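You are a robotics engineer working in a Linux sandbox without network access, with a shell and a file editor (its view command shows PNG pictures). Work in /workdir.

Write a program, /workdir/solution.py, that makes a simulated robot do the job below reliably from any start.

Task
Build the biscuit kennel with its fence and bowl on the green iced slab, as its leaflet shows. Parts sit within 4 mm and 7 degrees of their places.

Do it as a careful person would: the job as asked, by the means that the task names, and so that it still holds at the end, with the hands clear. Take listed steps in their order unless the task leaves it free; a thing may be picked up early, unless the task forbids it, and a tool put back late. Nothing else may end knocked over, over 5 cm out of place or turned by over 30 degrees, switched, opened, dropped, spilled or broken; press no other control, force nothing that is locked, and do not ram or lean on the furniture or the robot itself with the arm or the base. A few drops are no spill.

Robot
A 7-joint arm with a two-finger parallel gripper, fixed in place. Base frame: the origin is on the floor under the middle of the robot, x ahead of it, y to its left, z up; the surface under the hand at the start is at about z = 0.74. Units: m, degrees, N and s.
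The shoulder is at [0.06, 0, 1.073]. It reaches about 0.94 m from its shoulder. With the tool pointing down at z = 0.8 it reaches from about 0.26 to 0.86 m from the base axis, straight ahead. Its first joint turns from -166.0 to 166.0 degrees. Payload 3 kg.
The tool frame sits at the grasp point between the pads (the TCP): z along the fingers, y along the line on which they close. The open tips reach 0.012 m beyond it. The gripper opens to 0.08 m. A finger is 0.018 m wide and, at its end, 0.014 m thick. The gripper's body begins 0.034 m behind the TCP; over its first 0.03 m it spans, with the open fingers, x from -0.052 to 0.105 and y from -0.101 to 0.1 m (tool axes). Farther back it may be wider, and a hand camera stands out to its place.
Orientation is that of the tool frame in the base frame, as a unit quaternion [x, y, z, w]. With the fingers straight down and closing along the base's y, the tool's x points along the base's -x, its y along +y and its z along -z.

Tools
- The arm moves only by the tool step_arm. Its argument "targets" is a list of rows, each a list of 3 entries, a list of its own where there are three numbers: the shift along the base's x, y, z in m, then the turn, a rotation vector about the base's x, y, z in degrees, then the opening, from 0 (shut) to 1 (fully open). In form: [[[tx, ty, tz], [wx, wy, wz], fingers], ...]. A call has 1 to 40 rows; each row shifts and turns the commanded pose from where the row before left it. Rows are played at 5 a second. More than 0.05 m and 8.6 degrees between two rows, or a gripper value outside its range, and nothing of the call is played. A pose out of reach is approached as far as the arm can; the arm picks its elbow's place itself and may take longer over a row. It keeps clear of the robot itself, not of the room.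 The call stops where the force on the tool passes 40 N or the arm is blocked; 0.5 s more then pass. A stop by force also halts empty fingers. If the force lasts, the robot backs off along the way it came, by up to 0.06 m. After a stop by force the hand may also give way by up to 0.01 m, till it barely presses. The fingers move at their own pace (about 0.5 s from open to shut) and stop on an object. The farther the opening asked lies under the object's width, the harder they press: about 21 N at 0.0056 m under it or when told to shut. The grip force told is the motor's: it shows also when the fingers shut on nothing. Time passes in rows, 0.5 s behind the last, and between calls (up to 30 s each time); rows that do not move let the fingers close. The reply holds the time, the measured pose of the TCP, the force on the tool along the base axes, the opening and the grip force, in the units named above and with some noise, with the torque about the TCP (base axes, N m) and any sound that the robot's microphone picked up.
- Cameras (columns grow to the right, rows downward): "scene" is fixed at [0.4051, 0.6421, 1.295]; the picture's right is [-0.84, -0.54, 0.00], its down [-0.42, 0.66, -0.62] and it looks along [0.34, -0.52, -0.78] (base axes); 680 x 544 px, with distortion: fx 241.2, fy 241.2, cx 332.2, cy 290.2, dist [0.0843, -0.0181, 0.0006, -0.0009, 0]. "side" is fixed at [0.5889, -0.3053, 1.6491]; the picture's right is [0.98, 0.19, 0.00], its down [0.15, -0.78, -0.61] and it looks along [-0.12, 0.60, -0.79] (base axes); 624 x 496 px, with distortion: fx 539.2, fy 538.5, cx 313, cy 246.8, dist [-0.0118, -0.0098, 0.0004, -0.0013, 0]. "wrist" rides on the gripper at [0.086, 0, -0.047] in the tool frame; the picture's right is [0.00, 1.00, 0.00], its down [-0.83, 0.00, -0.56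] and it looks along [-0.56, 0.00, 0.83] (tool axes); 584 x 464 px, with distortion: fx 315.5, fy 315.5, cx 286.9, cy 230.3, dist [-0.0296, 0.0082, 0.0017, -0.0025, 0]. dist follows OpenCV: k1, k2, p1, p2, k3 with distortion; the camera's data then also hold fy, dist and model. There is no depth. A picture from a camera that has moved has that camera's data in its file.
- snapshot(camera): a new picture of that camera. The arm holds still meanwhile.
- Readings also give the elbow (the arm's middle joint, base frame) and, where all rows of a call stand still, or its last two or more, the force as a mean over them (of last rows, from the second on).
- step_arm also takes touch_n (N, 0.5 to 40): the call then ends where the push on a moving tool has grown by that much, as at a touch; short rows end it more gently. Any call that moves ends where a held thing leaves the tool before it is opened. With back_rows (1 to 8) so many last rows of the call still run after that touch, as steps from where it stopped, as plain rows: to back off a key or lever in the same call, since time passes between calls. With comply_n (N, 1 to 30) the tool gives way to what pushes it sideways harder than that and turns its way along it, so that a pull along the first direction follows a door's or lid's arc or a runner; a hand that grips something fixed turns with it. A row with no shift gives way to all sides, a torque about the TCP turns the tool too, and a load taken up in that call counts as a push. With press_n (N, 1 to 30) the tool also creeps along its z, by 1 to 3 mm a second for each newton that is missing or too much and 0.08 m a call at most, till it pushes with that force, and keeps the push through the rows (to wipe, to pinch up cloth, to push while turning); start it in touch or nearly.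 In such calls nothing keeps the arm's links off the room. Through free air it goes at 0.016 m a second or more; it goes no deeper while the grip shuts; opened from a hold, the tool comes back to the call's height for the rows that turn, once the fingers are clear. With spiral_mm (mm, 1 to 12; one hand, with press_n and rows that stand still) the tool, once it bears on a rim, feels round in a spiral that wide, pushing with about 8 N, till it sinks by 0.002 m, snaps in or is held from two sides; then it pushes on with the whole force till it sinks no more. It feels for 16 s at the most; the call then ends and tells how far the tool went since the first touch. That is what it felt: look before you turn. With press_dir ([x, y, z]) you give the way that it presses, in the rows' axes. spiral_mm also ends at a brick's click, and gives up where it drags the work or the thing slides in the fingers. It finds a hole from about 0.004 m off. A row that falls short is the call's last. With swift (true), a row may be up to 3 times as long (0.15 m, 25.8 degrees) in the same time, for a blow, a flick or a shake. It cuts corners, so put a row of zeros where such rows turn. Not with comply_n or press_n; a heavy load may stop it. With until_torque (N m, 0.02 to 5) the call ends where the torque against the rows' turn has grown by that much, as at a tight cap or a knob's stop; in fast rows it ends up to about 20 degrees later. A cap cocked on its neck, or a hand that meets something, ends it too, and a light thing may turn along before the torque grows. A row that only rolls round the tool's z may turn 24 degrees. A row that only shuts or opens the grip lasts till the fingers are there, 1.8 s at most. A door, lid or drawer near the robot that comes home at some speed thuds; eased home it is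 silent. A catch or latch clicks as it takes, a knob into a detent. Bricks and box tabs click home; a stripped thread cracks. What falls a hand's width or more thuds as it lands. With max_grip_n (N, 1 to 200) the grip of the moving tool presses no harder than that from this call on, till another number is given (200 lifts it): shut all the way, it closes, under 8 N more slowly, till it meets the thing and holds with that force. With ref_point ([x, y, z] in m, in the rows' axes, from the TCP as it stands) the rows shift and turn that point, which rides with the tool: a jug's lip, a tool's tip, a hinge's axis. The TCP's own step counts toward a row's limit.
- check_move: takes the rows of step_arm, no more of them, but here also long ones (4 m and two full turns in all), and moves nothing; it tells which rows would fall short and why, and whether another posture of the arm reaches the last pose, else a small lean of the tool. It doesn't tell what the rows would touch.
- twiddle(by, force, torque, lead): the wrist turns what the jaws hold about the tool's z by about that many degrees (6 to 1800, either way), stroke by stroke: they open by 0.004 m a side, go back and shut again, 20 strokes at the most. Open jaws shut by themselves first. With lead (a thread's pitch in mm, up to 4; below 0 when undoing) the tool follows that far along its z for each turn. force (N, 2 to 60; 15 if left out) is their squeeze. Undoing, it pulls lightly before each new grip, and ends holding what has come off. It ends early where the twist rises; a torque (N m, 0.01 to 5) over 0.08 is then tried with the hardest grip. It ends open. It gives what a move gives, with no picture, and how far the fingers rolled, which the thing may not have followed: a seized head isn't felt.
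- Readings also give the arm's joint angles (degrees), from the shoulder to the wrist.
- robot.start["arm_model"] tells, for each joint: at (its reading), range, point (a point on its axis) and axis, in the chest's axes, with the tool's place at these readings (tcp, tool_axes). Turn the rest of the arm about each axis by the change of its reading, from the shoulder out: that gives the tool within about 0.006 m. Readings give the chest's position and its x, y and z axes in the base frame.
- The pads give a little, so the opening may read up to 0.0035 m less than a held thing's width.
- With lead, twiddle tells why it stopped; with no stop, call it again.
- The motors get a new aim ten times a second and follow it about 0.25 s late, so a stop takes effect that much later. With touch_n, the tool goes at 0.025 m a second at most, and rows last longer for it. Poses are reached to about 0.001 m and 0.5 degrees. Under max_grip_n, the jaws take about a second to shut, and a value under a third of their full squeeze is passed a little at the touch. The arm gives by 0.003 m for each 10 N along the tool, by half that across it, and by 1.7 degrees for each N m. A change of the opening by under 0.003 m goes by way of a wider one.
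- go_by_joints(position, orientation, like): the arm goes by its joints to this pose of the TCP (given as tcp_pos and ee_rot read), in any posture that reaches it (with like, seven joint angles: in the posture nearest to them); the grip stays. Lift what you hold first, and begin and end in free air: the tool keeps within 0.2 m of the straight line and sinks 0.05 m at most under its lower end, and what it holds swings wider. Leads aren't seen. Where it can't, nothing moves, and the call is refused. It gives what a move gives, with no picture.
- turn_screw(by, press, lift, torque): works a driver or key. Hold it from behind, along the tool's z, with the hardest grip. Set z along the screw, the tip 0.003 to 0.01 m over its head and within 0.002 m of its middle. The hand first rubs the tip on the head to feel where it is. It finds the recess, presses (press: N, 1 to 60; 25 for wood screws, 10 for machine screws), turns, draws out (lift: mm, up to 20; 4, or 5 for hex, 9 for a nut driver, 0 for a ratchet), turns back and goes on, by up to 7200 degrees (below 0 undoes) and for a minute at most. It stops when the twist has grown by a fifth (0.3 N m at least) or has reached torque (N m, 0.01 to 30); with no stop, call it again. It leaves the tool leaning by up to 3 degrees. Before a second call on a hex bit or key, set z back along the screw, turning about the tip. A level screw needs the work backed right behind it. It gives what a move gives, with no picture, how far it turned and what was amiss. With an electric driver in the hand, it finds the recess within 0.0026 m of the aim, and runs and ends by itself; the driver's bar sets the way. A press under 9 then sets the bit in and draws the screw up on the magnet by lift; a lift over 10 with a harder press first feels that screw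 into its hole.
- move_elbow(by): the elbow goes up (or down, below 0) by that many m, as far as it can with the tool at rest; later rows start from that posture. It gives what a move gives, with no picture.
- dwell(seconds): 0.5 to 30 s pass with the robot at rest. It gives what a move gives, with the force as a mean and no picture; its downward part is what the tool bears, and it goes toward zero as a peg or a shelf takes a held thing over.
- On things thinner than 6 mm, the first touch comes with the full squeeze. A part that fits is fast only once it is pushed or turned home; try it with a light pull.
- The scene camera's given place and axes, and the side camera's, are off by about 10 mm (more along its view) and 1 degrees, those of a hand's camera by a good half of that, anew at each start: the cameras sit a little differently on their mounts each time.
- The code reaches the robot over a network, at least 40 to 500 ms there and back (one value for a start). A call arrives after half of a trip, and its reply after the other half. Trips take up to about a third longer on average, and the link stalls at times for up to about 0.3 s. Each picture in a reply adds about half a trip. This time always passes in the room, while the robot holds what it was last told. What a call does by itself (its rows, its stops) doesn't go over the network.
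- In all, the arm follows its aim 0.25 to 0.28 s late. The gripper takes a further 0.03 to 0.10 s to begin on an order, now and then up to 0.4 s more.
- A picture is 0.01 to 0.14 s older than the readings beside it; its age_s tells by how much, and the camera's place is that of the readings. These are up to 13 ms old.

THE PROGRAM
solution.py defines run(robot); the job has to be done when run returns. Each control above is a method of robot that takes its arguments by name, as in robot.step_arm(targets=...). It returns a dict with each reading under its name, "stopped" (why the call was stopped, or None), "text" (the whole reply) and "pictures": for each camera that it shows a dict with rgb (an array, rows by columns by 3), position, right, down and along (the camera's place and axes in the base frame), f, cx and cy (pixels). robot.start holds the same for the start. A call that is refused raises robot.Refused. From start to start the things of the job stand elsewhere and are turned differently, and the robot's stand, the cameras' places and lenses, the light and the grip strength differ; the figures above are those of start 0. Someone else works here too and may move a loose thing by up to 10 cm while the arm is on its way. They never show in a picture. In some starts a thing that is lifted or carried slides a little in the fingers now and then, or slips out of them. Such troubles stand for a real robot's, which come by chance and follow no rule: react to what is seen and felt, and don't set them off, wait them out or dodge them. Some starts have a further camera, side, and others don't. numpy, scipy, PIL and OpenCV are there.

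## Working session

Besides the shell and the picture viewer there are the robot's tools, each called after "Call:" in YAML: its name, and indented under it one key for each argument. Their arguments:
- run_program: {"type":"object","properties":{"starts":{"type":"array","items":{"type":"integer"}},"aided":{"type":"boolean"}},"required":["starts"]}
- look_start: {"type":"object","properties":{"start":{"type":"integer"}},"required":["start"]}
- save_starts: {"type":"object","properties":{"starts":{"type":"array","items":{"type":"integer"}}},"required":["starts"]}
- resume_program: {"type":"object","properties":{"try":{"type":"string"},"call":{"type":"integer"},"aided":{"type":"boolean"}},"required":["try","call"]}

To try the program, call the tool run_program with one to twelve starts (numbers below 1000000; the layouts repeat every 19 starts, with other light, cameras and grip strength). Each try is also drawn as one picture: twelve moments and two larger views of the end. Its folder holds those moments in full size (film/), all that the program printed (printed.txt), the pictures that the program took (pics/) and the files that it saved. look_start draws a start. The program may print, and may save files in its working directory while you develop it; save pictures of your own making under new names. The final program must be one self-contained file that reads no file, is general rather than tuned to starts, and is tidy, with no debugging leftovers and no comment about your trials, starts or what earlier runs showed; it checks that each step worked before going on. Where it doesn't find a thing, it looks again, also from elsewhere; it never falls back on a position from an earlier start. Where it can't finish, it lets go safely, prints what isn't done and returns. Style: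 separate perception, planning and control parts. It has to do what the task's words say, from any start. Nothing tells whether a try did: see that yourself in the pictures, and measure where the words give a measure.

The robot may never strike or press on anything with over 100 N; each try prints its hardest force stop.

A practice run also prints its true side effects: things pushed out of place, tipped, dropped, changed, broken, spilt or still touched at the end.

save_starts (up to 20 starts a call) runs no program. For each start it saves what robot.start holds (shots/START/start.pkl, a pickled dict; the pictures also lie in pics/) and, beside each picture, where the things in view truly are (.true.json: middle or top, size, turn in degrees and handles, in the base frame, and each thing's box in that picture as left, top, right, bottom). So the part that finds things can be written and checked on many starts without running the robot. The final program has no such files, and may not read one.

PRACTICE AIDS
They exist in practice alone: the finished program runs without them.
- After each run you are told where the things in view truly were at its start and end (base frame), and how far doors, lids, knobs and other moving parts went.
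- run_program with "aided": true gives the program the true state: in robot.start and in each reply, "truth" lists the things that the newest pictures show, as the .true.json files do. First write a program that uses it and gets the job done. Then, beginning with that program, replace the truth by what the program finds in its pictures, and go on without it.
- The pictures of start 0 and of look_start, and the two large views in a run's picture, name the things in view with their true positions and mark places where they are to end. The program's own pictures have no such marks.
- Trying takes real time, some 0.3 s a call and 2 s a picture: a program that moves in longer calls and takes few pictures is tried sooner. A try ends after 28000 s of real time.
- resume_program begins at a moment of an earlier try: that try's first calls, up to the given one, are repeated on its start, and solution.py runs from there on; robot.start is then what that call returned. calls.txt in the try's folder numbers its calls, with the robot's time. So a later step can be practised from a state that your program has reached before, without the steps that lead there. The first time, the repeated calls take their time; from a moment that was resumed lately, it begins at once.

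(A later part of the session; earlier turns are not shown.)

```bash
cd /workdir; cat dev/src/50_job.py; cat dev/dbg.py dev/main.py; cat dev/lib.py
```

```text
# ======================================================================================================================
# The job
# ======================================================================================================================

SURFACE = 740.0                     # rough height of the table in the base frame
# Looks, each as the point looked at, the heading and the lean of the tool, and its height.
SLAB_LOOKS = [((-40, 50), 135, 20, 150), ((-30, 55), 180, -12, 165), ((40, 55), 180, 18, 150),
              ((60, 45), 90, -18, 170), ((-20, 45), 45, 0, 150), ((30, 55), 0, 18, 150)]
TABLE_LOOKS = [((330, 80), 10, 0, 165), ((320, 40), 75, -5, 165), ((300, -100), 50, -5, 160), ((190, -120), 0, -10, 150),
               ((50, -120), 0, -12, 150), ((-90, -120), 10, -12, 150), ((-230, -135), 15, -8, 160),
               ((-240, -10), 0, 0, 180), ((-230, 75), 20, 0, 190), ((-310, -120), 90, -5, 150),
               ((-280, 115), 180, 0, 185), ((-290, 20), 180, 0, 180), ((-300, -65), 180, -5, 170),
               ((-320, -150), 170, -8, 165), ((-150, -120), 170, -12, 150), ((0, -120), 170, -12, 150),
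               ((150, -110), 150, -10, 150)]
NEAR_ENOUGH = 3.0, 5.0              # how far from its seat a part may be measured, and by what angle
# Shifts to try where a part does not go in: along the camera's line of sight, where it is least sure, and across it.
NUDGES = [(0, 0), (0, 0), (2, 0), (-2, 0), (0, 1.5), (0, -1.5), (4, 0), (-4, 0), (2.5, 2), (-2.5, -2), (2.5, -2),
          (-2.5, 2), (6, 0), (-6, 0), (0, 3), (0, -3)]
TRIES = 6


class Builder:
    def __init__(self, robot):
        self.robot, self.reach = robot, Reach(robot.start)
        self.arm, self.planner = Arm(robot, self.reach), Planner(self.reach)
        self.eye = Eye(robot, self.arm)
        self.seats, self.loose = leaflet(), []
        self.held = None            # the thing in the fingers, with its pose in the tool frame

    def things(self, without=None):
        return [thing for thing in [seat.thing for seat in self.seats] + self.loose if thing and thing is not without]

    def scenery(self, without=None):
        return [BOARD, SLAB] + self.things(without)

    def missing(self):
        """The kinds of the parts whose whereabouts are not known, one entry for each."""
        kinds = [seat.kind for seat in self.seats]
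        for thing in self.things() + [self.held] * bool(self.held):
            kinds.remove(thing.kind)
        return kinds

    def travel(self, tool):
        opening = max(self.arm.opening, self.arm.grip)
        self.arm.play(self.planner.route(self.arm.aim, tool, Obstacles(self.things()), opening, self.held,
                                         22 if self.held else 36))

    # ---- Looking around

    def look_at(self, spot, heading, lean, height):
        target = np.r_[spot, ground(*spot)]
        self.travel(self.planner.viewpoint(target, heading, lean, height, Obstacles(self.things())))
        return self.eye.look()

    def find_slab(self):
        """Sets the board frame roughly, from the first pictures or else from a sweep over the table."""
        lawn = SURFACE - TABLE + LAWN
        for picture in self.robot.start['pictures'].values():
            if (board := spot_slab(View(picture), lawn)) is not None:
                self.reach.board = board
                return
        for sweep in (0, 35, 70, -35, -70):
            place = apply(turn(z=sweep + bearing(self.robot.start['tcp_pos'])), (520, 0, SURFACE + 330))
            self.arm.play(self.planner.line(self.arm.aim, pointing(place, bearing(place))))
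            for view in (self.eye.look(), View(self.robot.snapshot(camera='scene')['pictures']['scene'])):
                if (board := spot_slab(view, lawn)) is not None:
                    self.reach.board = board
                    return
        raise Trouble('the green slab is nowhere to be seen')

    def look_over_slab(self):
        """Measures the slab's place and the camera's mount, and returns the views that it took for that."""
        self.find_slab()
        for extra in (0, 30, 60):
            view = self.look_at(LAWN_MIDDLE, 90, 0, 260 + extra)
            if (board := spot_slab(view, self.reach.board[2, 3] + LAWN)) is not None:
                self.reach.board = board
            views = [self.look_at(spot, heading, lean, height + extra) for spot, heading, lean, height in SLAB_LOOKS]
            self.eye.balance(views)
            if self.eye.calibrate(views) > 0.6:
                return views
        raise Trouble('the slab could not be measured')

    def look_over_table(self, sweep=0, extra=0):
        return [self.look_at(spot, np.clip(heading + sweep, -15, 195), lean, height + extra)
                for spot, heading, lean, height in TABLE_LOOKS]

    def look_around(self, spot, height=170):
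        return [self.look_at(spot, heading, -5, height) for heading in (0, 60, 120, 180)]

    def take_stock(self):
        """Measures the slab, and finds the parts."""
        views = self.look_over_slab() + self.look_over_table()
        self.eye.calibrate(views)
        self.loose = recognise(views, self.missing(), [])
        if self.missing():
            self.loose += recognise(views + self.look_over_table(30, -15), self.missing(), self.things())

    def search(self, spot):
        """Looks for the missing parts around a spot, and then, if need be, all over the table."""
        count, views = len(self.missing()), self.look_around(spot)
        self.loose += recognise(views, self.missing(), self.things())
        if len(self.missing()) == count:
            views += self.look_over_table(np.random.default_rng(len(self.eye.mounts)).uniform(-30, 30))
            self.loose = []
            self.loose = recognise(views + self.look_around(LAWN_MIDDLE, 200), self.missing(), self.things())

    def examine(self, thing, lookouts, spread):
        """Measures a loose thing from two poses.  If it is not there, it is struck off and searched for."""
        views = []
        for tool in lookouts:
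            self.arm.play(self.planner.line(self.arm.aim, tool))
            views.append(self.eye.look())
            seen = settled(refine(thing, views, self.scenery(without=thing), spread))
            if DEBUG: print('     examine', show(seen), np.round(thing.off(seen.pose), 1))
            if seen.quality < FOUND / 2:
                break
        if seen.quality < FOUND:
            self.loose.remove(thing)
            self.search(thing.middle[:2])
            raise Trouble(f'the {thing.kind.name} is not where it was')
        thing.pose = seen.pose

    def regard_held(self):
        """Measures how the part lies in the fingers, and returns it as it is in the room."""
        seen = refine_held(self.held, self.eye.look(), self.scenery())
        if DEBUG: print('     held', difference(self.held.pose, seen.pose), round(seen.quality, 2))
        if seen.quality > FOUND:
            self.held = seen
        return Thing(seen.kind, self.arm.pose @ self.held.pose)

    # ---- Handling one part

    def choose(self, seat):
        """The transfer that brings a part to the seat, or else to a place where it can be taken in a better way."""
        if not any(thing.kind is seat.kind for thing in self.loose):
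            self.search(seat.pose[:2, 3])
        parts = sorted((thing for thing in self.loose if thing.kind is seat.kind), key=lambda t: t.off(seat.pose)[0])
        for thing in parts:
            if plan := self.planner.transfer(thing, [move(z=seat.drop) @ seat.pose], self.things(without=thing)):
                return plan
        for thing in parts:
            others = self.things(without=thing)
            if plan := self.planner.transfer(thing, self.planner.parking(thing, others), others):
                return plan
        raise Trouble(f'there is no {seat.kind.name} that the hand can take')

    def pick(self, plan):
        thing, arm = plan.thing, self.arm
        expected = thing.pose
        lookouts = self.planner.lookouts(thing.pose @ plan.pick, plan.opening, Obstacles(self.things()))
        arm.grip = plan.opening
        self.travel(lookouts[0])
        self.examine(thing, lookouts, (4, 4, 2, 3, 3, 4))
        if np.any(np.array(thing.off(expected)) > (5, 8)):
            raise Trouble(f'the {thing.kind.name} has shifted')
        tool = thing.pose @ plan.pick
        arm.settle(self.reach.drawn_in(tool @ move(z=-30), 3))
        if arm.creep(tool, 3, touch=4):
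            raise Trouble(f'the fingers touched something on their way to the {thing.kind.name}')
        arm.set_fingers(0)
        if DEBUG: print('     gripped', arm.opening, arm.force, difference(tool, arm.pose))
        if abs(arm.opening - (thing.kind.width - 1)) > 2.5:
            raise Trouble(f'the fingers have not closed on the {thing.kind.name}')
        self.loose.remove(thing)
        self.held = Thing(thing.kind, inverse(arm.pose) @ thing.pose @ plan.pick @ inverse(plan.hold))
        arm.creep(move(z=20) @ arm.aim, 4)

    def lower(self, place, drop):
        """Lowers the held part onto a place.  Where it meets something too early, it tries a little to the side."""
        arm, kind = self.arm, self.held.kind
        height = kind.entry
        for number, nudge in enumerate(NUDGES):
            tool = place @ inverse(self.held.pose)
            tool = move(*apply(turn(z=split_turn(tool)[0]), (*nudge, 0))) @ tool
            arm.settle(move(z=height) @ tool)
            for touch in (3.5, 6, 6, 6):
                arm.creep(move(z=tool[2, 3] - arm.aim[2, 3] - (0 if drop else 4)) @ arm.aim, 1.5, touch)
                before, height = height, arm.pose[2, 3] - tool[2, 3]
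                if DEBUG: print('     touch', nudge, round(height, 1), difference(tool, arm.pose))
                if height < 1.8:
                    return
                if height > before - 0.8:
                    break
            if number % 4 == 0:
                part = self.regard_held()
                height = (apply(part.pose, kind.corners) - apply(place, kind.corners))[:, 2].max()
                if height < 1.8:
                    return
            arm.creep(move(z=3) @ arm.aim, 3)
            height += 3
        raise Trouble(f'the {kind.name} does not go in')

    def let_go(self):
        """Opens the fingers and draws them back.  Returns the part, which is then among the loose things."""
        thing = Thing(self.held.kind, self.arm.pose @ self.held.pose)
        self.held = None
        self.loose.append(thing)
        self.arm.set_fingers(thing.kind.width + 9)
        self.arm.creep(self.reach.drawn_in(self.arm.aim @ move(z=-30), 3), 5)
        return thing

    def fill(self, seat):
        """Brings a part to the seat, or at least nearer to it."""
        plan = self.choose(seat)
        if DEBUG: print(f'{seat.name}: cost {plan.cost:.1f} from {plan.thing.middle}', *(f'h {split_turn(T)[0]:.0f} lean {length(split_turn(T)[1]):.0f} post {np.round(self.reach.posture(T))}' for T in (plan.thing.pose @ plan.pick, plan.place @ plan.hold)))
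        self.pick(plan)
        self.travel(move(z=seat.kind.entry + 4) @ plan.place @ inverse(self.held.pose))
        self.regard_held()
        self.lower(plan.place, seat.drop)
        tool = self.arm.aim
        thing = self.let_go()
        thing.pose = move(z=-seat.drop) @ plan.place
        self.examine(thing, self.planner.lookouts(tool, self.arm.grip, Obstacles(self.things()))[::-1], (2, 2, 1, 2, 2, 2))
        if DEBUG: print('   seated', np.round(thing.off(seat.pose), 1))
        if np.all(np.array(thing.off(seat.pose)) < NEAR_ENOUGH):
            self.loose.remove(thing)
            seat.thing = thing

    def recover(self):
        """Frees the hand after a step has gone wrong."""
        arm = self.arm
        if self.held and arm.opening < self.held.kind.width - 4:
            spot, self.held = apply(arm.pose @ self.held.pose, self.held.kind.middle)[:2], None
            arm.set_fingers(30)
            arm.creep(self.reach.drawn_in(arm.aim @ move(z=-30), 3), 5)
            self.search(spot)
        elif self.held:
            arm.creep(move(z=-arm.aim[2, 3]) @ arm.aim, 2, touch=3)
            self.let_go()
        else:
            if arm.grip == 0:
                arm.set_fingers(arm.opening + 14)
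            arm.creep(self.reach.drawn_in(arm.aim @ move(z=-30), 3), 5)

    # ---- The whole job

    def build(self):
        self.take_stock()
        if DEBUG: print('stock', [k.name for k in self.missing()], [round(t.quality, 2) for t in self.loose])
        for seat in self.seats:
            for _ in range(TRIES):
                try:
                    self.fill(seat)
                except Trouble as trouble:
                    print(f'{seat.name}: {trouble}')
                    self.recover()
                if seat.thing:
                    break
            else:
                break
        self.travel(self.planner.viewpoint(np.array([0, 50, 0]), 90, 0, 280, Obstacles(self.things())))


# ---------------------------------------------------------------------------------------------------- dev only
import pickle, sys, time, traceback
np.set_printoptions(suppress=True, precision=1, linewidth=200)
LIMIT = 1150
class Recorder:
    def __init__(s, robot):
        s.r, s.start, s.Refused, s.n, s.b = robot, robot.start, robot.Refused, 0, None
        s.f = open('rec.pkl', 'wb'); s.truth = robot.start.get('truth'); s.clock = 0; s.stops = ''; s.last = robot.start
        pickle.dump(dict(call='start', reply=robot.start), s.f)
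    def __getattr__(s, name):
        def call(**k):
            if s.clock > LIMIT: raise SystemError('dev time limit')
            r = getattr(s.r, name)(**k); s.n += 1
            tag = [f.name for f in traceback.extract_stack()[:-1]]; tag = tag[tag.index('run') + 1:] if 'run' in tag else tag
            e = dict(call=name, args=k, reply=r, tag=tag, n=s.n)
            if s.b:
                e.update(board=s.b.reach.board, mount_error=s.b.eye.mount_error, white=s.b.eye.white, opening=s.b.arm.opening, told=s.b.arm.told,
                         things=[(t.kind.name, t.pose, any(q.thing is t for q in s.b.seats)) for t in s.b.things()], held=s.b.held and (s.b.held.kind.name, s.b.held.pose))
            pickle.dump(e, s.f); s.f.flush()
            if 'truth' in r and r.get('pictures'): s.truth = r['truth']
            if 'clock' in r:
                s.clock = r['clock']; s.last = r
                st = [l for l in r['text'].split('\n') if l.startswith('stops so far')]
                if st and st[0] != s.stops: s.stops = st[0]; print(f'  !! call {s.n} t={s.clock:.0f} {tag} {st[0]} | {r["stopped"]}')
            return r
        return call
def show(t):
    return f"{t.kind.name} {t.pose[:3,3]} yaw {bearing(t.pose[:3,0]):.1f} tilt {angle_between(t.pose[:3,2],(0,0,1)):.1f} q {t.quality:.2f}"
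def run(robot):
    global DEBUG, print
    r = Recorder(robot); b = r.b = Builder(r); t0 = time.process_time(); DEBUG = True; log = open('log.txt', 'w'); real = print
    def print(*a): real(f'[{r.n}]', *a, file=log, flush=True)
    try: b.build()
    except Exception: traceback.print_exc(file=log)
    out = 'END', [s.name for s in b.seats if not s.thing][:1], 'clock', r.clock, 'calls', r.n, 'cpu', round(time.process_time() - t0)
    print(*out); print = real
import glob,pickle,time,sys
for f in sorted(glob.glob('/workdir/dev/src/[0-9]*.py')): exec(compile(open(f).read(),f,'exec'))
np.set_printoptions(suppress=True,precision=2,linewidth=200)
MG=frame(np.array([[0,-.8269,-.5624],[1,0,0],[0,-.5624,.8269]]),(85.8,0,-47.6))
def old(f,opening=80,white=(1.03,1,.95)):
    he=np.load('/workdir/dev/he0.npy'); F=move(529.2,319.7,749.1)@turn(z=-45)
    d=pickle.load(open(f,'rb')); v=View(d['pictures']['wrist'],d.get('opening',opening/1000)*1000,white)
    v.camera=inverse(F)@v.given@twist(he); v.tool=inverse(F)@v.given@inverse(MG); return v
def V0(n): return old(f'/workdir/runs/002_start0/{n}.pkl' if n[0]=='v' else f'/workdir/runs/003_start0/{n}.pkl' if n[0]=='w' else f'/workdir/runs/007_start0/{n}.pkl')
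def bgr(v,s=1): return cv2.resize((v.rgb[:,:,::-1].clip(0,1)*255).astype(np.uint8),None,fx=s,fy=s,interpolation=cv2.INTER_CUBIC)
def sheet(ims,nc,out='/workdir/dev/a.png'):
    ims=list(ims); h=max(i.shape[0] for i in ims); w=max(i.shape[1] for i in ims)
    ims=[np.pad(i,((0,h-i.shape[0]),(0,w-i.shape[1]),(0,0))) for i in ims]
    while len(ims)%nc: ims.append(np.zeros_like(ims[0]))
    cv2.imwrite(out,np.vstack([np.hstack(ims[i:i+nc]) for i in range(0,len(ims),nc)]))
PAL=dict(white=(110,110,110),lawn=(0,120,0),cocoa=(120,40,40),biscuit=(0,140,255),carob=(255,0,0),pink=(255,150,255),red=(0,0,255),mint=(255,255,0))
def classes(v):
    im=np.zeros(v.rgb.shape,np.uint8)
    for c,col in PAL.items(): im[v.shade(c,v.camera[2,3]*1.15 if v.camera is not None else 300)>127]=col
    im[(v.shade('cocoa')>127)&(v.shade('biscuit')>127)&(v.shade('carob')<128)]=(0,70,130)
    return im
def overlay(v,things,others=(),s=3,crop=True,reach=2):
    im=bgr(v,s); P=[]
    for t in things:
        pose=inverse(v.camera)@t.pose; e=find_edges(v,t,pose,reach,[o for o in others if o is not t]); m=misfit(v,e,pose); p=v.project(apply(pose,e.points)); P.append(p)
        for q,w,r in zip(p,e.weights,m):
            cv2.circle(im,tuple(np.round(((q+.5)*s-.5)*16).astype(int)),int(16*max(1,s/2.5)),(0,255,255) if w>.1 and abs(r)<1.2 else (255,0,255) if w>.1 else (255,80,0),-1,cv2.LINE_AA,4)
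    P=np.vstack(P) if P else np.zeros((0,2))
    if crop and len(P):
        a=np.maximum(P.min(0)-15,0).astype(int)*s; b=(P.max(0)+15).astype(int)*s; im=im[a[1]:b[1],a[0]:b[0]]
    return im[::-1,::-1]
def show(t): 
    z=t.pose[:3,2]; return f"{t.kind.name:13s} at {t.pose[:3,3].round(1)} yaw {bearing(t.pose[:3,0]):.1f} z {z.round(3)} q {t.quality:.2f}"
import json
ORG={}
def board_of(s):
    s%=19
    if s not in ORG:
        for c in ('scene','wrist'):
            g=[t for t in json.load(open(f'/workdir/shots/{s}/pics/000_{c}.true.json'))['things'] if t['name'].startswith('closed')]
            if g: break
        o=np.array(g[0]['centre'][:2])*1000-turn(z=-45)[:2,:2]@[-270,115]; o0=np.array([529.2,319.7]); o=o0+np.round((o-o0)/35.355)*35.355
        ORG[s]=move(o[0],o[1],749.1)@turn(z=-45)
    return ORG[s]
NAMES={'closed':CLOSED_GABLE,'doorway':DOORWAY_GABLE,'wall':WALL,'roof':ROOF,'stick':STICK,'bowl':BOWL,'post':POST,'rail':RAIL}
def from_truth(truth,F):
    out=[]
    for t in truth:
        k=[v for n,v in NAMES.items() if n in t['name']]
        if not k: continue
        k=k[0]; p=apply(inverse(F),np.array(t['centre'])*1000); y=t['yaw']+45
        R=turn(z=y-90)@ON_SIDE if k is STICK else turn(z=y)
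        th=Thing(k,move(*p)@R@move(*-k.middle)); th.tilt=t['tilt']; out.append(th)
    return out
def layout(s):
    th={}
    for f in glob.glob(f'/workdir/shots/{s}/pics/*.true.json'):
        for t in json.load(open(f))['things']: th[(t['name'],tuple(t['centre']))]=t
    return from_truth(th.values(),board_of(s))
def start_of(s): return pickle.load(open(f'/workdir/shots/{s}/start.pkl','rb'))
KINDS={k.name:k for k in NAMES.values()}
def records(run):
    out=[]
    with open(f'/workdir/runs/{run}/rec.pkl','rb') as f:
        while True:
            try: out.append(pickle.load(f))
            except EOFError: return out
def shots_of(rec): return [e for e in rec if e['call']=='snapshot' and 'wrist' in e['reply']['pictures']]
def view_of(e,cal=None):
    cal=cal or e
    v=View(e['reply']['pictures']['wrist'],e['opening'],cal['white']); g=inverse(cal['board'])@v.given
    v.camera=g@cal['mount_error']; v.tool=g@inverse(MG); v.e=e; return v
class Stub: pass
def eye_for(board,s=0):
    arm=Stub(); arm.reach=Reach(start_of(s%19)); arm.reach.board=board; arm.opening=80
    eye=Eye(None,arm); eye.mounts=[MG]; return eye
S8=[21,23,26,27,28,29,30,31,33,35,36,37]
import os
def cal_views(s,run='008'):
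    sh=[]
    for e in stream(f'{run}_start{s}'):
        if e['call']=='snapshot': sh.append(e)
        if len(sh)==(17 if run=='008' else 24): break
    vs=[view_of(e,sh[-1]) for e in sh]; f=f'/workdir/dev/cal_{run}_{s}.pkl'
    eye=eye_for(sh[-1]['board'],s); eye.mount_error=sh[-1]['mount_error']
    if os.path.exists(f): eye.arm.reach.board,eye.mount_error=pickle.load(open(f,'rb'))
    for v in vs: eye.locate(v)
    if not os.path.exists(f):
        eye.calibrate(vs); pickle.dump((eye.arm.reach.board,eye.mount_error),open(f,'wb'))
    th={}
    for e in sh:
        for t in e['reply']['truth']: th[(t['name'],tuple(t['centre']))]=t
    return vs,from_truth(th.values(),eye.arm.reach.board)
def compare(found,truth):
    out=''; used=set()
    for t in truth:
        c=[f for f in found if f.kind is t.kind and length(f.middle-t.middle)<15]
        if not c: out+=f' MISS {t.kind.name}{t.middle.round()}'
        else:
            f=c[0]; used.add(f); d=length(f.middle-t.middle); a=abs(angle_between(f.pose[:3,2],t.pose[:3,2])); a=min(a,180-a)
            if d>2 or a>5 or f.quality<.6: out+=f' [{t.kind.name} d{d:.1f} a{a:.0f} q{f.quality:.2f}]'
    for f in found:
        if f not in used: out+=f' FALSE {f.kind.name}{f.middle.round()} q{f.quality:.2f}'
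    return out
def stream(run):
    with open(f'/workdir/runs/{run}/rec.pkl','rb') as f:
        while True:
            try: yield pickle.load(f)
            except EOFError: return
def scene_of(e): return [BOARD,SLAB]+[Thing(KINDS[n],p) for n,p,_ in e['things']]
def truth_near(e,t):
    c=[x for x in from_truth(e['reply'].get('truth',[]),e['board']) if x.kind is t.kind]
    return min(c,key=lambda x:length(x.middle-t.middle)) if c else None
```

```bash
cd /workdir/runs; for s in 42 43 46 49; do echo "=== $s"; grep -v "examine\|touch\|gripped\|held \|seated" 010_start$s/log.txt | cut -c1-200; done
```

```text
=== 42
[82] stock ['closed gable', 'post'] [1.17, 1.09, 1.01, 0.89, 0.96, 1.19, 0.72, 1.06, 0.77, 0.86, 1.03, 1.18]
[90] back gable: there is no closed gable that the hand can take
[141] back gable: there is no closed gable that the hand can take
[150] back gable: there is no closed gable that the hand can take
[201] back gable: there is no closed gable that the hand can take
[210] back gable: there is no closed gable that the hand can take
[261] back gable: there is no closed gable that the hand can take
[263] END ['back gable'] clock 655.9 calls 263 cpu 146
=== 43
[48] stock [] [1.11, 1.16, 1.08, 1.21, 1.02, 0.82, 1.05, 0.84, 0.98, 0.93, 0.95, 1.18, 1.23, 1.22]
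[48] back gable: cost 1.2 from [-270.   115.2   49.6] h 180 lean 0 post [ 25.  61. -82.] h 180 lean 0 post [ 42.  58. -98.]
[68] front gable: cost 1.2 from [-270.    40.1   49.5] h 180 lean 0 post [ 99.  47. -81.] h 180 lean 0 post [121.  46. -99.]
[90] right wall: cost 1.2 from [-270.1  -34.9   30.9] h 180 lean 0 post [170.  35. -80.] h 90 lean 0 post [ 73.  50. -11.]
[115] left wall: cost 1.3 from [-270.1 -109.9   30.9] h 180 lean 0 post [243.  27. -78.] h 90 lean 0 post [85. 48. -5.]
[140] left roof: cost 4.7 from [214.7  84.9  12.3] h 60 lean 16 post [20. 39.  4.] h -124 lean 30 post [  36.   78. -146.]
[160] right roof: cost 7.5 from [319.6  84.7  12.5] h -135 lean 39 post [  10.   17. -158.] h -143 lean 27 post [ 151.   15. -144.]
[185] ridge stick: cost 1.4 from [269.8 -25.5  13.5] h -0 lean 0 post [39. 53. 56.] h 90 lean 0 post [82. 55. -8.]
[206] bowl: cost 6.1 from [ -81.9 -154.     9.5] h 135 lean 8 post [302.  12. -58.] h 180 lean 8 post [  32.   59. -109.]
[225] post 1: cost 4.5 from [-58.  -76.8  25.9] h 120 lean 16 post [249.  11. -47.] h 120 lean 16 post [167.  24. -53.]
[247] post 2: cost 2.8 from [117.  -90.   25.4] h 90 lean 0 post [172.  33. -26.] h 120 lean 0 post [106.  44. -53.]
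[269] post 3: cost 2.9 from [ 190.  -152.2   24.8] h 75 lean 0 post [189.  31. -19.] h 135 lean 0 post [ 62.  51. -66.]
[292] post 3: cost 2.9 from [152.4 -63.8  24.9] h 90 lean 0 post [133.  38. -28.] h 135 lean 0 post [ 62.  51. -66.]
[314] post 4: cost 3.7 from [-187.8 -146.9   25.2] h 165 lean 8 post [295.  17. -76.] h 60 lean 8 post [14. 53. 12.]
[334] side rail: cost 2.4 from [269.8 -80.   10.7] h -0 lean 0 post [82. 44. 54.] h 90 lean 0 post [ 25.  60. -20.]
[358] front rail: cost 2.1 from [ 269.7 -135.    10.8] h -0 lean 0 post [125.  37.  51.] h 180 lean 0 post [ 121.   42. -109.]
[380] front rail: there is no rail that the hand can take
[381] front rail: there is no rail that the hand can take
[382] front rail: there is no rail that the hand can take
[383] front rail: there is no rail that the hand can take
[384] front rail: there is no rail that the hand can take
[386] END ['front rail'] clock 805.9 calls 386 cpu 122
=== 46
[48] stock [] [1.13, 1.07, 1.3, 1.11, 1.0, 0.98, 0.98, 0.88, 0.91, 1.17, 0.94, 1.21, 0.82, 0.61]
[48] back gable: cost 1.1 from [-269.9  115.2   49.7] h 180 lean 0 post [100.  47. -72.] h 180 lean 0 post [150.  42. -90.]
[69] front gable: cost 1.1 from [-270.1   40.2   49.6] h 180 lean 0 post [171.  38. -70.] h 180 lean 0 post [230.  34. -91.]
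[92] right wall: cost 1.1 from [-270.2  -34.8   30.6] h 180 lean 0 post [238.  28. -68.] h 90 lean 0 post [186.  35.  -4.]
[113] left wall: cost 1.2 from [-270.2 -109.8   30.3] h 180 lean 0 post [306.  21. -64.] h 90 lean 0 post [187.  35.   3.]
[136] left roof: cost 3.6 from [215.   84.9  12.1] h 120 lean 0 post [103.  41. -53.] h 120 lean 35 post [170.  53. -16.]
[159] right roof: cost 3.5 from [320.   84.9  12.1] h 90 lean 0 post [ 57.  49. -30.] h 90 lean 35 post [167.  54. -14.]
[179] ridge stick: cost 1.3 from [273.2 -25.6  13.7] h -0 lean 0 post [174.  32.  58.] h 90 lean 0 post [190.  42.  -0.]
[203] bowl: cost 6.3 from [  12.4 -111.2   11.4] h -106 lean 8 post [ 318.   26. -173.] h 180 lean 8 post [ 155.   38. -104.]
[224] post 1: cost 4.3 from [ -82.4 -161.3   25.1] h -150 lean 16 post [ 372.   23. -125.] h 165 lean 16 post [254.  27. -92.]
[245] post 2: cost 2.9 from [-180.9  -60.    25.2] h 90 lean 0 post [287.  21.  15.] h 120 lean 0 post [234.  28. -47.]
[256] post 2: the post is not where it was
[257] post 2: cost 2.9 from [-180.  -112.1   25.2] h 120 lean 0 post [336.  16. -14.] h 120 lean 0 post [234.  28. -47.]
[279] post 3: cost 2.9 from [-277.2 -152.9   25.5] h 135 lean 0 post [337.  16. -16.] h 135 lean 0 post [188.  33. -61.]
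[304] post 4: there is no post that the hand can take
[305] post 4: there is no post that the hand can take
[306] post 4: there is no post that the hand can take
[307] post 4: there is no post that the hand can take
[308] post 4: there is no post that the hand can take
[309] post 4: there is no post that the hand can take
[311] END ['post 4'] clock 722.7 calls 311 cpu 104
=== 49
[48] stock [] [1.15, 1.09, 1.1, 1.17, 1.12, 1.1, 0.93, 0.99, 0.96, 0.9, 1.2, 1.11, 1.43, 0.64]
[48] back gable: cost 1.1 from [-269.9  115.    50.1] h 180 lean 0 post [ 37.  58. -70.] h 180 lean 0 post [ 98.  49. -86.]
[68] front gable: cost 1.1 from [-270.    40.    50.1] h 180 lean 0 post [107.  46. -68.] h 180 lean 0 post [178.  39. -86.]
[92] right wall: cost 1.3 from [-270.   -34.8   31. ] h 180 lean 0 post [173.  35. -65.] h 90 lean 0 post [138.  41.   0.]
[115] left wall: cost 1.5 from [-270.1 -109.8   31.1] h 180 lean 0 post [239.  28. -62.] h 90 lean 0 post [133.  41.   7.]
[138] left roof: cost 3.7 from [215.2  85.   12.4] h -180 lean 8 post [  64.   51. -111.] h 180 lean 27 post [116.  57. -76.]
[149] left roof: cost 3.7 from [215.   84.8  12.5] h -180 lean 8 post [  65.   51. -111.] h 180 lean 27 post [116.  57. -76.]
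[163] left roof: the roof is not where it was
[164] left roof: cost 3.6 from [225.6  56.5  12.5] h 119 lean 0 post [ 97.  42. -48.] h 120 lean 35 post [108.  62. -14.]
[186] right roof: cost 3.5 from [320.1  85.2  12.2] h 90 lean 0 post [ 35.  53. -25.] h 90 lean 35 post [129.  55. -10.]
[210] ridge stick: cost 1.4 from [270.4 -25.3  13.7] h -0 lean 0 post [155.  34.  65.] h 90 lean 0 post [138.  47.   4.]
[235] bowl: there is no bowl that the hand can take
[236] bowl: there is no bowl that the hand can take
[237] bowl: there is no bowl that the hand can take
[238] bowl: there is no bowl that the hand can take
[239] bowl: there is no bowl that the hand can take
[240] bowl: there is no bowl that the hand can take
[242] END ['bowl'] clock 468.9 calls 242 cpu 73
```

```bash
cd /workdir/runs; for s in 39 40 45 48; do echo "=== $s"; grep -v "examine\|touch\|gripped\|held \|seated\|: cost" 010_start$s/log.txt | cut -c1-200; done; echo; cut -c1-160 010_start39/log.txt | head -70
```

```text
=== 39
[82] stock [] [1.16, 0.96, 0.79, 0.97, 0.76, 0.9, 0.89, 0.84, 0.93, 0.89, 0.95, 0.7, 0.69, 0.46]
[381] END [] clock 773.1 calls 381 cpu 106
=== 40
[48] stock [] [1.17, 1.06, 1.11, 0.99, 1.08, 1.08, 0.95, 1.15, 0.89, 0.86, 0.95, 1.32, 0.73, 1.24]
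[359] END [] clock 798.3 calls 359 cpu 96
=== 45
[48] stock [] [1.21, 1.17, 1.01, 0.86, 1.08, 0.86, 1.0, 0.83, 1.24, 0.99, 0.88, 0.95, 0.67, 0.57]
[212] bowl: the fingers have not closed on the bowl
[225] bowl: the bowl is not where it was
[393] END [] clock 756.1 calls 393 cpu 107
=== 48
[48] stock [] [1.02, 1.17, 1.05, 0.96, 1.08, 1.03, 0.89, 1.02, 1.27, 0.73, 0.94, 1.19, 1.19, 1.21]
[372] END [] clock 738.1 calls 372 cpu 94

[82] stock [] [1.16, 0.96, 0.79, 0.97, 0.76, 0.9, 0.89, 0.84, 0.93, 0.89, 0.95, 0.7, 0.69, 0.46]
[82] back gable: cost 1.2 from [-269.9  115.1   49.7] h -180 lean 0 post [124.  44. -80.] h 180 lean 0 post [141.  43. -99.]
[85]      examine closed gable [-270.   115.3   -0.8] yaw 179.9 tilt 0.0 q 0.73 [0.5 0.2]
[87]      examine closed gable [-270.1  115.3   -0.9] yaw 179.9 tilt 0.0 q 0.87 [0.6 0.1]
[91]      gripped 7.2 [-0.4  0.9  0.2] [-0.9 -0.4  0.5 -0.1  0.3  0. ]
[94]      held [-1.   0.6  0.6 -0.1 -0.7  0.1] 0.93
[97]      touch (0, 0) -1.0 [-0.7  0.  -1.  -0.2  0.3 -0.2]
[101]      examine closed gable [-50.6 100.1  18.1] yaw 179.9 tilt 0.0 q 0.86 [0.6 0.1]
[103]      examine closed gable [-50.5  99.9  17.2] yaw 180.0 tilt 0.0 q 0.64 [0.9 0. ]
[103]    seated [0.9 0. ]
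[103] front gable: cost 1.2 from [-270.    40.3   49.3] h -180 lean 0 post [198.  35. -79.] h 180 lean 0 post [ 220.   35. -100.]
[106]      examine doorway gable [-270.3   40.6   -0.8] yaw 179.9 tilt 0.0 q 1.01 [0.5 0.2]
[108]      examine doorway gable [-270.1   40.4   -0.2] yaw 179.9 tilt 0.0 q 1.06 [0.5 0.2]
[113]      gripped 7.2 [-0.8  0.3 -0.1] [ 0.   0.8 -0.2  0.  -0.1 -0.1]
[116]      held [-0.2 -0.5  0.7 -0.1 -0.1  0. ] 0.99
[119]      touch (0, 0) -0.7 [ 0.2  0.2 -0.7 -0.1  0.1  0.3]
[123]      examine doorway gable [-49.7  20.1  17.9] yaw -179.8 tilt 0.0 q 0.94 [0.3 0.2]
[125]      examine doorway gable [-49.6  19.9  17.5] yaw -179.8 tilt 0.0 q 0.93 [0.7 0.2]
[125]    seated [0.7 0.2]
[125] right wall: cost 1.1 from [-270.2  -34.8   30.7] h 180 lean 0 post [268.  25. -78.] h 90 lean 0 post [171.  37. -13.]
[128]      examine side wall [-270.2  -34.7   -0.9] yaw 179.9 tilt 0.0 q 0.78 [0.6 0.1]
[130]      examine side wall [-270.2  -34.8   -0.8] yaw 179.9 tilt 0.0 q 1.00 [0.5 0.1]
[133]      gripped 7.0 [ 0.8 -0.2  0.2] [ 0.   0.1 -0.7  0.1 -0.1 -0.1]
[136]      held [-0.4 -0.2  0.1  0.2 -0.3  0.2] 1.04
[140]      touch (0, 0) -0.9 [ 1.   0.7 -0.9  0.1 -0.1 -0.1]
[144]      examine side wall [-9.1 60.2 17.8] yaw 90.1 tilt 0.0 q 1.12 [0.9 0.1]
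[146]      examine side wall [-9.1 60.2 17.8] yaw 90.1 tilt 0.0 q 0.92 [1.  0.1]
[146]    seated [1.  0.1]
[146] left wall: cost 1.2 from [-270.1 -109.7   30.9] h 180 lean 0 post [340.  18. -76.] h 90 lean 0 post [185.  35.  -6.]
[149]      examine side wall [-270.5 -109.6   -0.7] yaw 179.9 tilt 0.0 q 0.84 [0.7 0. ]
[151]      examine side wall [-270.4 -109.6   -0.5] yaw 179.9 tilt 0.0 q 0.98 [0.5 0. ]
[155]      gripped 7.0 [ 0.1  0.1 -0. ] [-0.2 -0.7 -0.4  0.1  0.   0. ]
[158]      held [0.2 0.6 0.4 0.2 0.2 0.1] 1.08
[162]      touch (0, 0) -1.0 [ 0.2 -0.  -1.  -0.2 -0.1 -0.2]
[166]      examine side wall [-90.1  59.2  18. ] yaw 90.0 tilt 0.0 q 1.06 [0.8 0. ]
[168]      examine side wall [-90.   59.4  18.3] yaw 89.9 tilt 0.0 q 0.80 [0.7 0.1]
[168]    seated [0.7 0.1]
[168] left roof: cost 3.6 from [215.2  85.1  12. ] h 105 lean 0 post [ 58.  48. -45.] h 105 lean 35 post [187.  46.  -9.]
[171]      examine roof [214.8  85.4  -0.3] yaw 180.0 tilt 0.0 q 1.29 [0.6 0. ]
[173]      examine roof [214.8  85.3  -0.1] yaw 180.0 tilt 0.0 q 1.29 [0.5 0. ]
[177]      gripped 15.9 [0.4 0.8 0.1] [-0.2 -0.2 -0.1  0.1  0.1  0.2]
[180]      held [-0.1  0.4 -0.5 -0.1 -0.   0.8] 0.59
[182]      touch (0, 0) 0.1 [ 0.1  0.1  0.1  0.2  0.  -0. ]
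[186]      examine roof [-78.9  59.9  97.8] yaw -0.0 tilt 34.8 q 1.12 [0.6 0.3]
[188]      examine roof [-78.8  59.8  97.7] yaw -0.0 tilt 34.7 q 1.13 [0.6 0.4]
[188]    seated [0.6 0.4]
[188] right roof: cost 3.8 from [320.1  85.2  11.9] h 90 lean 8 post [ 22.  50. -39.] h 87 lean 36 post [161.  52. -22.]
[191]      examine roof [320.1  85.5  -0. ] yaw 179.9 tilt 0.0 q 1.25 [0.3 0. ]
[193]      examine roof [320.   85.4   0.1] yaw 179.9 tilt 0.0 q 1.26 [0.3 0. ]
[197]      gripped 16.400000000000002 [-0.1  0.4 -0.2] [-0.6 -0.2 -0.1 -0.1  0.3  0.1]
[200]      held [-0.3 -0.5 -0.1  0.2 -0.1  0.1] 0.82
[202]      touch (0, 0) -0.0 [ 0.2 -0.4 -0.   0.  -0.4  0.2]
[206]      examine roof [-20.6  59.1  97.9] yaw -0.1 tilt 34.9 q 1.06 [1.4 0.2]
[208]      examine roof [-20.4  58.8  97.9] yaw -0.1 tilt 34.9 q 1.04 [1.7 0.3]
[208]    seated [1.7 0.3]
[208] ridge stick: cost 1.3 from [273.  -25.4  13.8] h 0 lean 0 post [117.  39.  51.] h 90 lean 0 post [181.  43. -10.]
[211]      examine ridge stick [272.6 -25.4  13.9] yaw 179.9 tilt 90.0 q 0.75 [0.4 0.2]
[213]      examine ridge stick [272.7 -25.5  13.8] yaw 179.8 tilt 90.0 q 0.76 [0.3 0.2]
[216]      gripped 10.5 [ 0.5 -0.1 -0.3] [ 0.3  0.5  0.4 -0.   0.  -0.3]
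[219]      held [ 2.   0.2  0.1 -0.   0.   0.2] 1.41
[221]      touch (0, 0) 0.6 [-0.1  0.5  0.6  0.2  0.2 -0.1]
[225]      examine ridge stick [-49.6  59.8 124.5] yaw -89.9 tilt 90.0 q 1.97 [0.5 0.1]
[227]      examine ridge stick [-49.6  59.7 124.7] yaw -90.0 tilt 90.0 q 1.83 [0.7 0. ]
[227]    seated [0.7 0. ]
[227] bowl: cost 6.8 from [ -39.8 -183.9    0.8] h -105 lean 8 post [ 374.   19. -182.] h 180 lean 8 post [ 125.   43. -112.]
[230]      examine bowl [ -40.  -183.8   -7.7] yaw -0.3 tilt 0.0 q 0.84 [0.6 0. ]
[232]      examine bowl [ -40.  -183.3   -9.4] yaw -0.3 tilt 0.0 q 0.63 [1.2 0. ]
[236]      gripped 30.099999999999998 [-0.6 -0.3 -0.3] [ 0.4 -0.8  0.9 -0.3  0.  -0.1]
[239]      held [-0.2  0.6 -0.8  0.  -0.5  0. ] 0.32
[242]      touch (0, 0) -0.6 [-0.3  0.1 -0.6  0.  -0.1 -0. ]
```

```bash
cd /workdir/runs; sed -n '/^\[269\]/,/^\[314\]/p;/^\[358\]/,$p' 010_start43/log.txt | cut -c1-170; echo ======; sed -n '/^\[179\] ridge/,/^\[224\]/p;/^\[245\] post/,$p' 010_start46/log.txt | cut -c1-170; echo =====; sed -n '/^\[138\] left/,/^\[186\]/p' 010_start49/log.txt | cut -c1-170; echo ====;  sed -n '/bowl: cost/,/post 1/p' 010_start45/log.txt | cut -c1-170; ls 010_start43; tail -30 010_start43/printed.txt
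```

```text
[269]      examine post [111.3 -12.7  18.2] yaw 120.0 tilt 0.0 q 1.16 [0.8 0. ]
[269]    seated [0.8 0. ]
[269] post 3: cost 2.9 from [ 190.  -152.2   24.8] h 75 lean 0 post [189.  31. -19.] h 135 lean 0 post [ 62.  51. -66.]
[272]      examine post [ 190.3 -151.8   -0.1] yaw 0.0 tilt 0.0 q 1.07 [0.5 0. ]
[274]      examine post [ 190.3 -151.9   -0.1] yaw 0.0 tilt 0.0 q 0.98 [0.4 0. ]
[280]      gripped 13.0 [-0.6 -0.1 -0.5] [ 0.   0.4 -0.6 -0.1 -0.2  0.1]
[282] post 3: stopped in row 20: the held thing left the tool; the commanded pose is now the measured one
[292] post 3: cost 2.9 from [152.4 -63.8  24.9] h 90 lean 0 post [133.  38. -28.] h 135 lean 0 post [ 62.  51. -66.]
[295]      examine post [152.5 -64.3   0. ] yaw 0.1 tilt 0.0 q 0.83 [0.5 0. ]
[297]      examine post [152.8 -64.   -0.2] yaw 0.1 tilt 0.0 q 1.02 [0.5 0. ]
[300]      gripped 12.8 [0.1 0.1 0.3] [ 0.4 -0.4  0.8  0.3  0.  -0. ]
[303]      held [ 0.1 -0.1  0.4 -0.1  0.1 -0. ] 0.94
[307]      touch (0, 0) 7.6 [-0.  -0.2  7.6 -0.   0.4 -0.2]
[308]      touch (0, 0) -1.1 [-0.3  0.1 -1.1 -0.   0.4 -0.2]
[312]      examine post [111.9  35.2  18.3] yaw 135.0 tilt 0.0 q 1.39 [0.4 0. ]
[314]      examine post [111.3  35.5  18.1] yaw 135.0 tilt 0.0 q 1.48 [0.8 0. ]
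[358]      examine rail [111.9  75.1  56. ] yaw 90.1 tilt 0.0 q 1.02 [0.2 0.1]
[358]    seated [0.2 0.1]
[358] front rail: cost 2.1 from [ 269.7 -135.    10.8] h -0 lean 0 post [125.  37.  51.] h 180 lean 0 post [ 121.   42. -109.]
[361]      examine rail [ 269.9 -134.7   11.2] yaw -0.2 tilt 0.0 q 1.18 [0.5 0.2]
[363]      examine rail [ 269.8 -134.7   11.3] yaw -0.1 tilt 0.0 q 1.20 [0.6 0. ]
[368]      gripped 20.2 [0.6 0.3 0.7] [-0.2 -1.4 -0.2  0.2 -0.2  0.2]
[370] front rail: stopped in row 25: the held thing left the tool; the commanded pose is now the measured one
[380] front rail: there is no rail that the hand can take
[381] front rail: there is no rail that the hand can take
[382] front rail: there is no rail that the hand can take
[383] front rail: there is no rail that the hand can take
[384] front rail: there is no rail that the hand can take
[386] END ['front rail'] clock 805.9 calls 386 cpu 122
======
[179] ridge stick: cost 1.3 from [273.2 -25.6  13.7] h -0 lean 0 post [174.  32.  58.] h 90 lean 0 post [190.  42.  -0.]
[182]      examine ridge stick [273.  -25.4  14.2] yaw 179.9 tilt 90.0 q 0.79 [0.6 0.1]
[184]      examine ridge stick [272.3 -25.5  13.8] yaw 179.9 tilt 90.0 q 1.06 [1. 0.]
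[190]      gripped 10.8 [ 0.8 -0.5  0.7] [ 0.9  0.1  0.5 -0.3  0.1  0.1]
[193]      held [ 2.4  0.2 -0.5 -0.   0.7  0. ] 1.19
[197]      touch (0, 0) 0.0 [-0.   0.8  0.   0.  -0.1  0.1]
[201]      examine ridge stick [-50.3  60.3 124.7] yaw -89.8 tilt 90.0 q 2.15 [0.6 0.2]
[203]      examine ridge stick [-50.4  60.4 124.5] yaw -89.8 tilt 90.0 q 1.99 [0.6 0.2]
[203]    seated [0.6 0.2]
[203] bowl: cost 6.3 from [  12.4 -111.2   11.4] h -106 lean 8 post [ 318.   26. -173.] h 180 lean 8 post [ 155.   38. -104.]
[206]      examine bowl [  13.2 -110.1    3.5] yaw -0.8 tilt 0.0 q 1.08 [1.7 0. ]
[208]      examine bowl [  12.7 -110.3    2.6] yaw -0.7 tilt 0.0 q 0.96 [0.9 0. ]
[212]      gripped 29.9 [-1.1  0.9  0.2] [-0.  -0.7 -0.1  0.1  0.  -0.1]
[215]      held [ 0.4  0.4  2.3 -0.1  0.5  0. ] 0.91
[218]      touch (0, 0) 1.2 [-0.1  0.3  1.2 -0.3  0.  -0. ]
[222]      examine bowl [62.5 73.  18.9] yaw 180.0 tilt 0.0 q 0.99 [1.8 0. ]
[224]      examine bowl [63.2 73.  19.4] yaw -180.0 tilt 0.0 q 1.00 [1.6 0. ]
[245] post 2: cost 2.9 from [-180.9  -60.    25.2] h 90 lean 0 post [287.  21.  15.] h 120 lean 0 post [234.  28. -47.]
[248]      examine post [-181.8  -61.3   -0. ] yaw -0.5 tilt 0.0 q 0.00 [1.6 0. ]
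[256] post 2: the post is not where it was
[257] post 2: cost 2.9 from [-180.  -112.1   25.2] h 120 lean 0 post [336.  16. -14.] h 120 lean 0 post [234.  28. -47.]
[260]      examine post [-180.2 -108.4    0.7] yaw -0.3 tilt 0.0 q 0.95 [3.7 0. ]
[262]      examine post [-180.1 -108.5    0.1] yaw -0.2 tilt 0.0 q 1.07 [3.6 0. ]
[265]      gripped 12.5 [ 0.8 -0.1 -0.2] [-0.4 -0.1 -0.7 -0.2  0.1 -0.2]
[268]      held [0.2 0.5 0.3 0.2 0.2 0. ] 1.37
[271]      touch (0, 0) 8.9 [ 0.4  0.2  8.9 -0.1  0.   0. ]
[272]      touch (0, 0) 8.0 [ 0.8 -0.2  8.  -0.1  0.   0. ]
[273]      touch (0, 0) -0.3 [ 0.3  0.3 -0.3 -0.   0.   0. ]
[277]      examine post [111.7 -13.1  18.3] yaw 119.9 tilt 0.0 q 1.54 [0.5 0. ]
[279]      examine post [111.7 -13.1  18.3] yaw 119.9 tilt 0.0 q 1.48 [0.5 0. ]
[279]    seated [0.5 0. ]
[279] post 3: cost 2.9 from [-277.2 -152.9   25.5] h 135 lean 0 post [337.  16. -16.] h 135 lean 0 post [188.  33. -61.]
[282]      examine post [-277.1 -149.5    1.3] yaw -0.2 tilt 0.0 q 1.22 [3.5 0. ]
[284]      examine post [-277.2 -148.6    0.3] yaw -0.1 tilt 0.0 q 1.01 [4.2 0. ]
[290]      gripped 12.7 [-0.6 -1.2  0.3] [ 0.3  0.6  0.6 -0.1 -0.2  0. ]
[294]      held [ 0.1 -0.1  0.1  0.   0.1 -0. ] 0.59
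[298]      touch (0, 0) 0.3 [ 0.   0.2  0.3 -0.  -0.1 -0.1]
[302]      examine post [111.7  35.4  18.4] yaw 135.0 tilt 0.0 q 1.08 [0.6 0. ]
[304]      examine post [112.2  35.   18.7] yaw 135.0 tilt 0.0 q 1.25 [0.7 0. ]
[304]    seated [0.7 0. ]
[304] post 4: there is no post that the hand can take
[305] post 4: there is no post that the hand can take
[306] post 4: there is no post that the hand can take
[307] post 4: there is no post that the hand can take
[308] post 4: there is no post that the hand can take
[309] post 4: there is no post that the hand can take
[311] END ['post 4'] clock 722.7 calls 311 cpu 104
=====
[138] left roof: cost 3.7 from [215.2  85.   12.4] h -180 lean 8 post [  64.   51. -111.] h 180 lean 27 post [116.  57. -76.]
[141]      examine roof [215.1  84.8   0.6] yaw -180.0 tilt 0.0 q 1.25 [0.3 0. ]
[143]      examine roof [215.   84.8   0.5] yaw -180.0 tilt 0.0 q 0.46 [0.3 0. ]
[148] left roof: the fingers touched something on their way to the roof
[149] left roof: cost 3.7 from [215.   84.8  12.5] h -180 lean 8 post [  65.   51. -111.] h 180 lean 27 post [116.  57. -76.]
[152]      examine roof [226.   84.6  -0.1] yaw 178.8 tilt 0.0 q 0.33 [11.   1.2]
[154]      examine roof [226.3  84.7   1. ] yaw 178.8 tilt 0.0 q 0.32 [11.3  1.2]
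[163] left roof: the roof is not where it was
[164] left roof: cost 3.6 from [225.6  56.5  12.5] h 119 lean 0 post [ 97.  42. -48.] h 120 lean 35 post [108.  62. -14.]
[167]      examine roof [225.3  56.2   0.7] yaw -1.2 tilt 0.0 q 1.28 [0.4 0. ]
[169]      examine roof [225.4  56.2   0.6] yaw -1.2 tilt 0.0 q 1.29 [0.3 0. ]
[173]      gripped 16.9 [ 1.2 -0.1  0.3] [ 1.1 -0.1  0.   0.2 -0.3  0.1]
[176]      held [-0.2  0.5  1.5  0.   0.  -1.3] 0.4
[180]      touch (0, 0) -1.4 [ 0.5 -0.2 -1.4 -0.2  0.1 -0.1]
[184]      examine roof [-78.7  60.8  98.2] yaw -0.0 tilt 34.8 q 1.07 [0.9 0.2]
[186]      examine roof [-78.7  60.8  97.9] yaw 0.0 tilt 34.6 q 1.04 [0.8 0.4]
====
[204] bowl: cost 6.0 from [ -46.1 -173.7    5.8] h 179 lean 8 post [ 323.   19. -114.] h 180 lean 8 post [  60.   54. -114.]
[207]      examine bowl [ -46.8 -175.    -2.9] yaw -1.1 tilt 0.0 q 0.55 [1.5 0. ]
[209]      examine bowl [ -46.5 -174.1   -2.6] yaw -1.0 tilt 0.0 q 0.55 [0.9 0. ]
[212]      gripped 4.6 [ 0.1 -0.6 -0.2] [ 0.6 -0.5 -0.8 -0.2  0.   0.2]
[212] bowl: the fingers have not closed on the bowl
[214] bowl: cost 6.0 from [ -46.5 -174.1    6.5] h 179 lean 8 post [ 324.   19. -114.] h 180 lean 8 post [  60.   54. -114.]
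[217]      examine bowl [ -46.8 -174.5   -2.6] yaw -1.0 tilt 0.0 q 0.01 [0.5 0. ]
[225] bowl: the bowl is not where it was
[226] bowl: cost 6.5 from [ -43.1 -195.     1.1] h 165 lean 8 post [ 346.   14. -102.] h 180 lean 8 post [  60.   54. -114.]
[229]      examine bowl [ -42.3 -195.7   -6.9] yaw -0.2 tilt 0.0 q 1.13 [1.6 0. ]
[231]      examine bowl [ -42.2 -196.    -6.9] yaw -0.5 tilt 0.0 q 1.18 [1.8 0. ]
[235]      gripped 29.9 [-0.6  0.1  0.1] [ 0.5  0.3  0.5 -0.2 -0.1  0. ]
[238]      held [ 0.1 -0.1  0.1  0.   0.1 -0. ] 0.54
[243]      touch (0, 0) 1.7 [ 0.3 -0.4  1.7 -0.1  0.4 -0.3]
[247]      examine bowl [62.2 72.8 18.8] yaw -180.0 tilt 0.0 q 1.02 [2. 0.]
[249]      examine bowl [63.2 73.  19.5] yaw 180.0 tilt 0.0 q 0.93 [1.7 0. ]
[249]    seated [1.7 0. ]
[249] post 1: cost 4.6 from [-169.1 -116.1   25. ] h -90 lean 16 post [ 247.   43. -184.] h 120 lean 16 post [194.  22. -59.]
calls.txt
film
film.png
log.txt
pics
printed.txt
rec.pkl
solution.py
```

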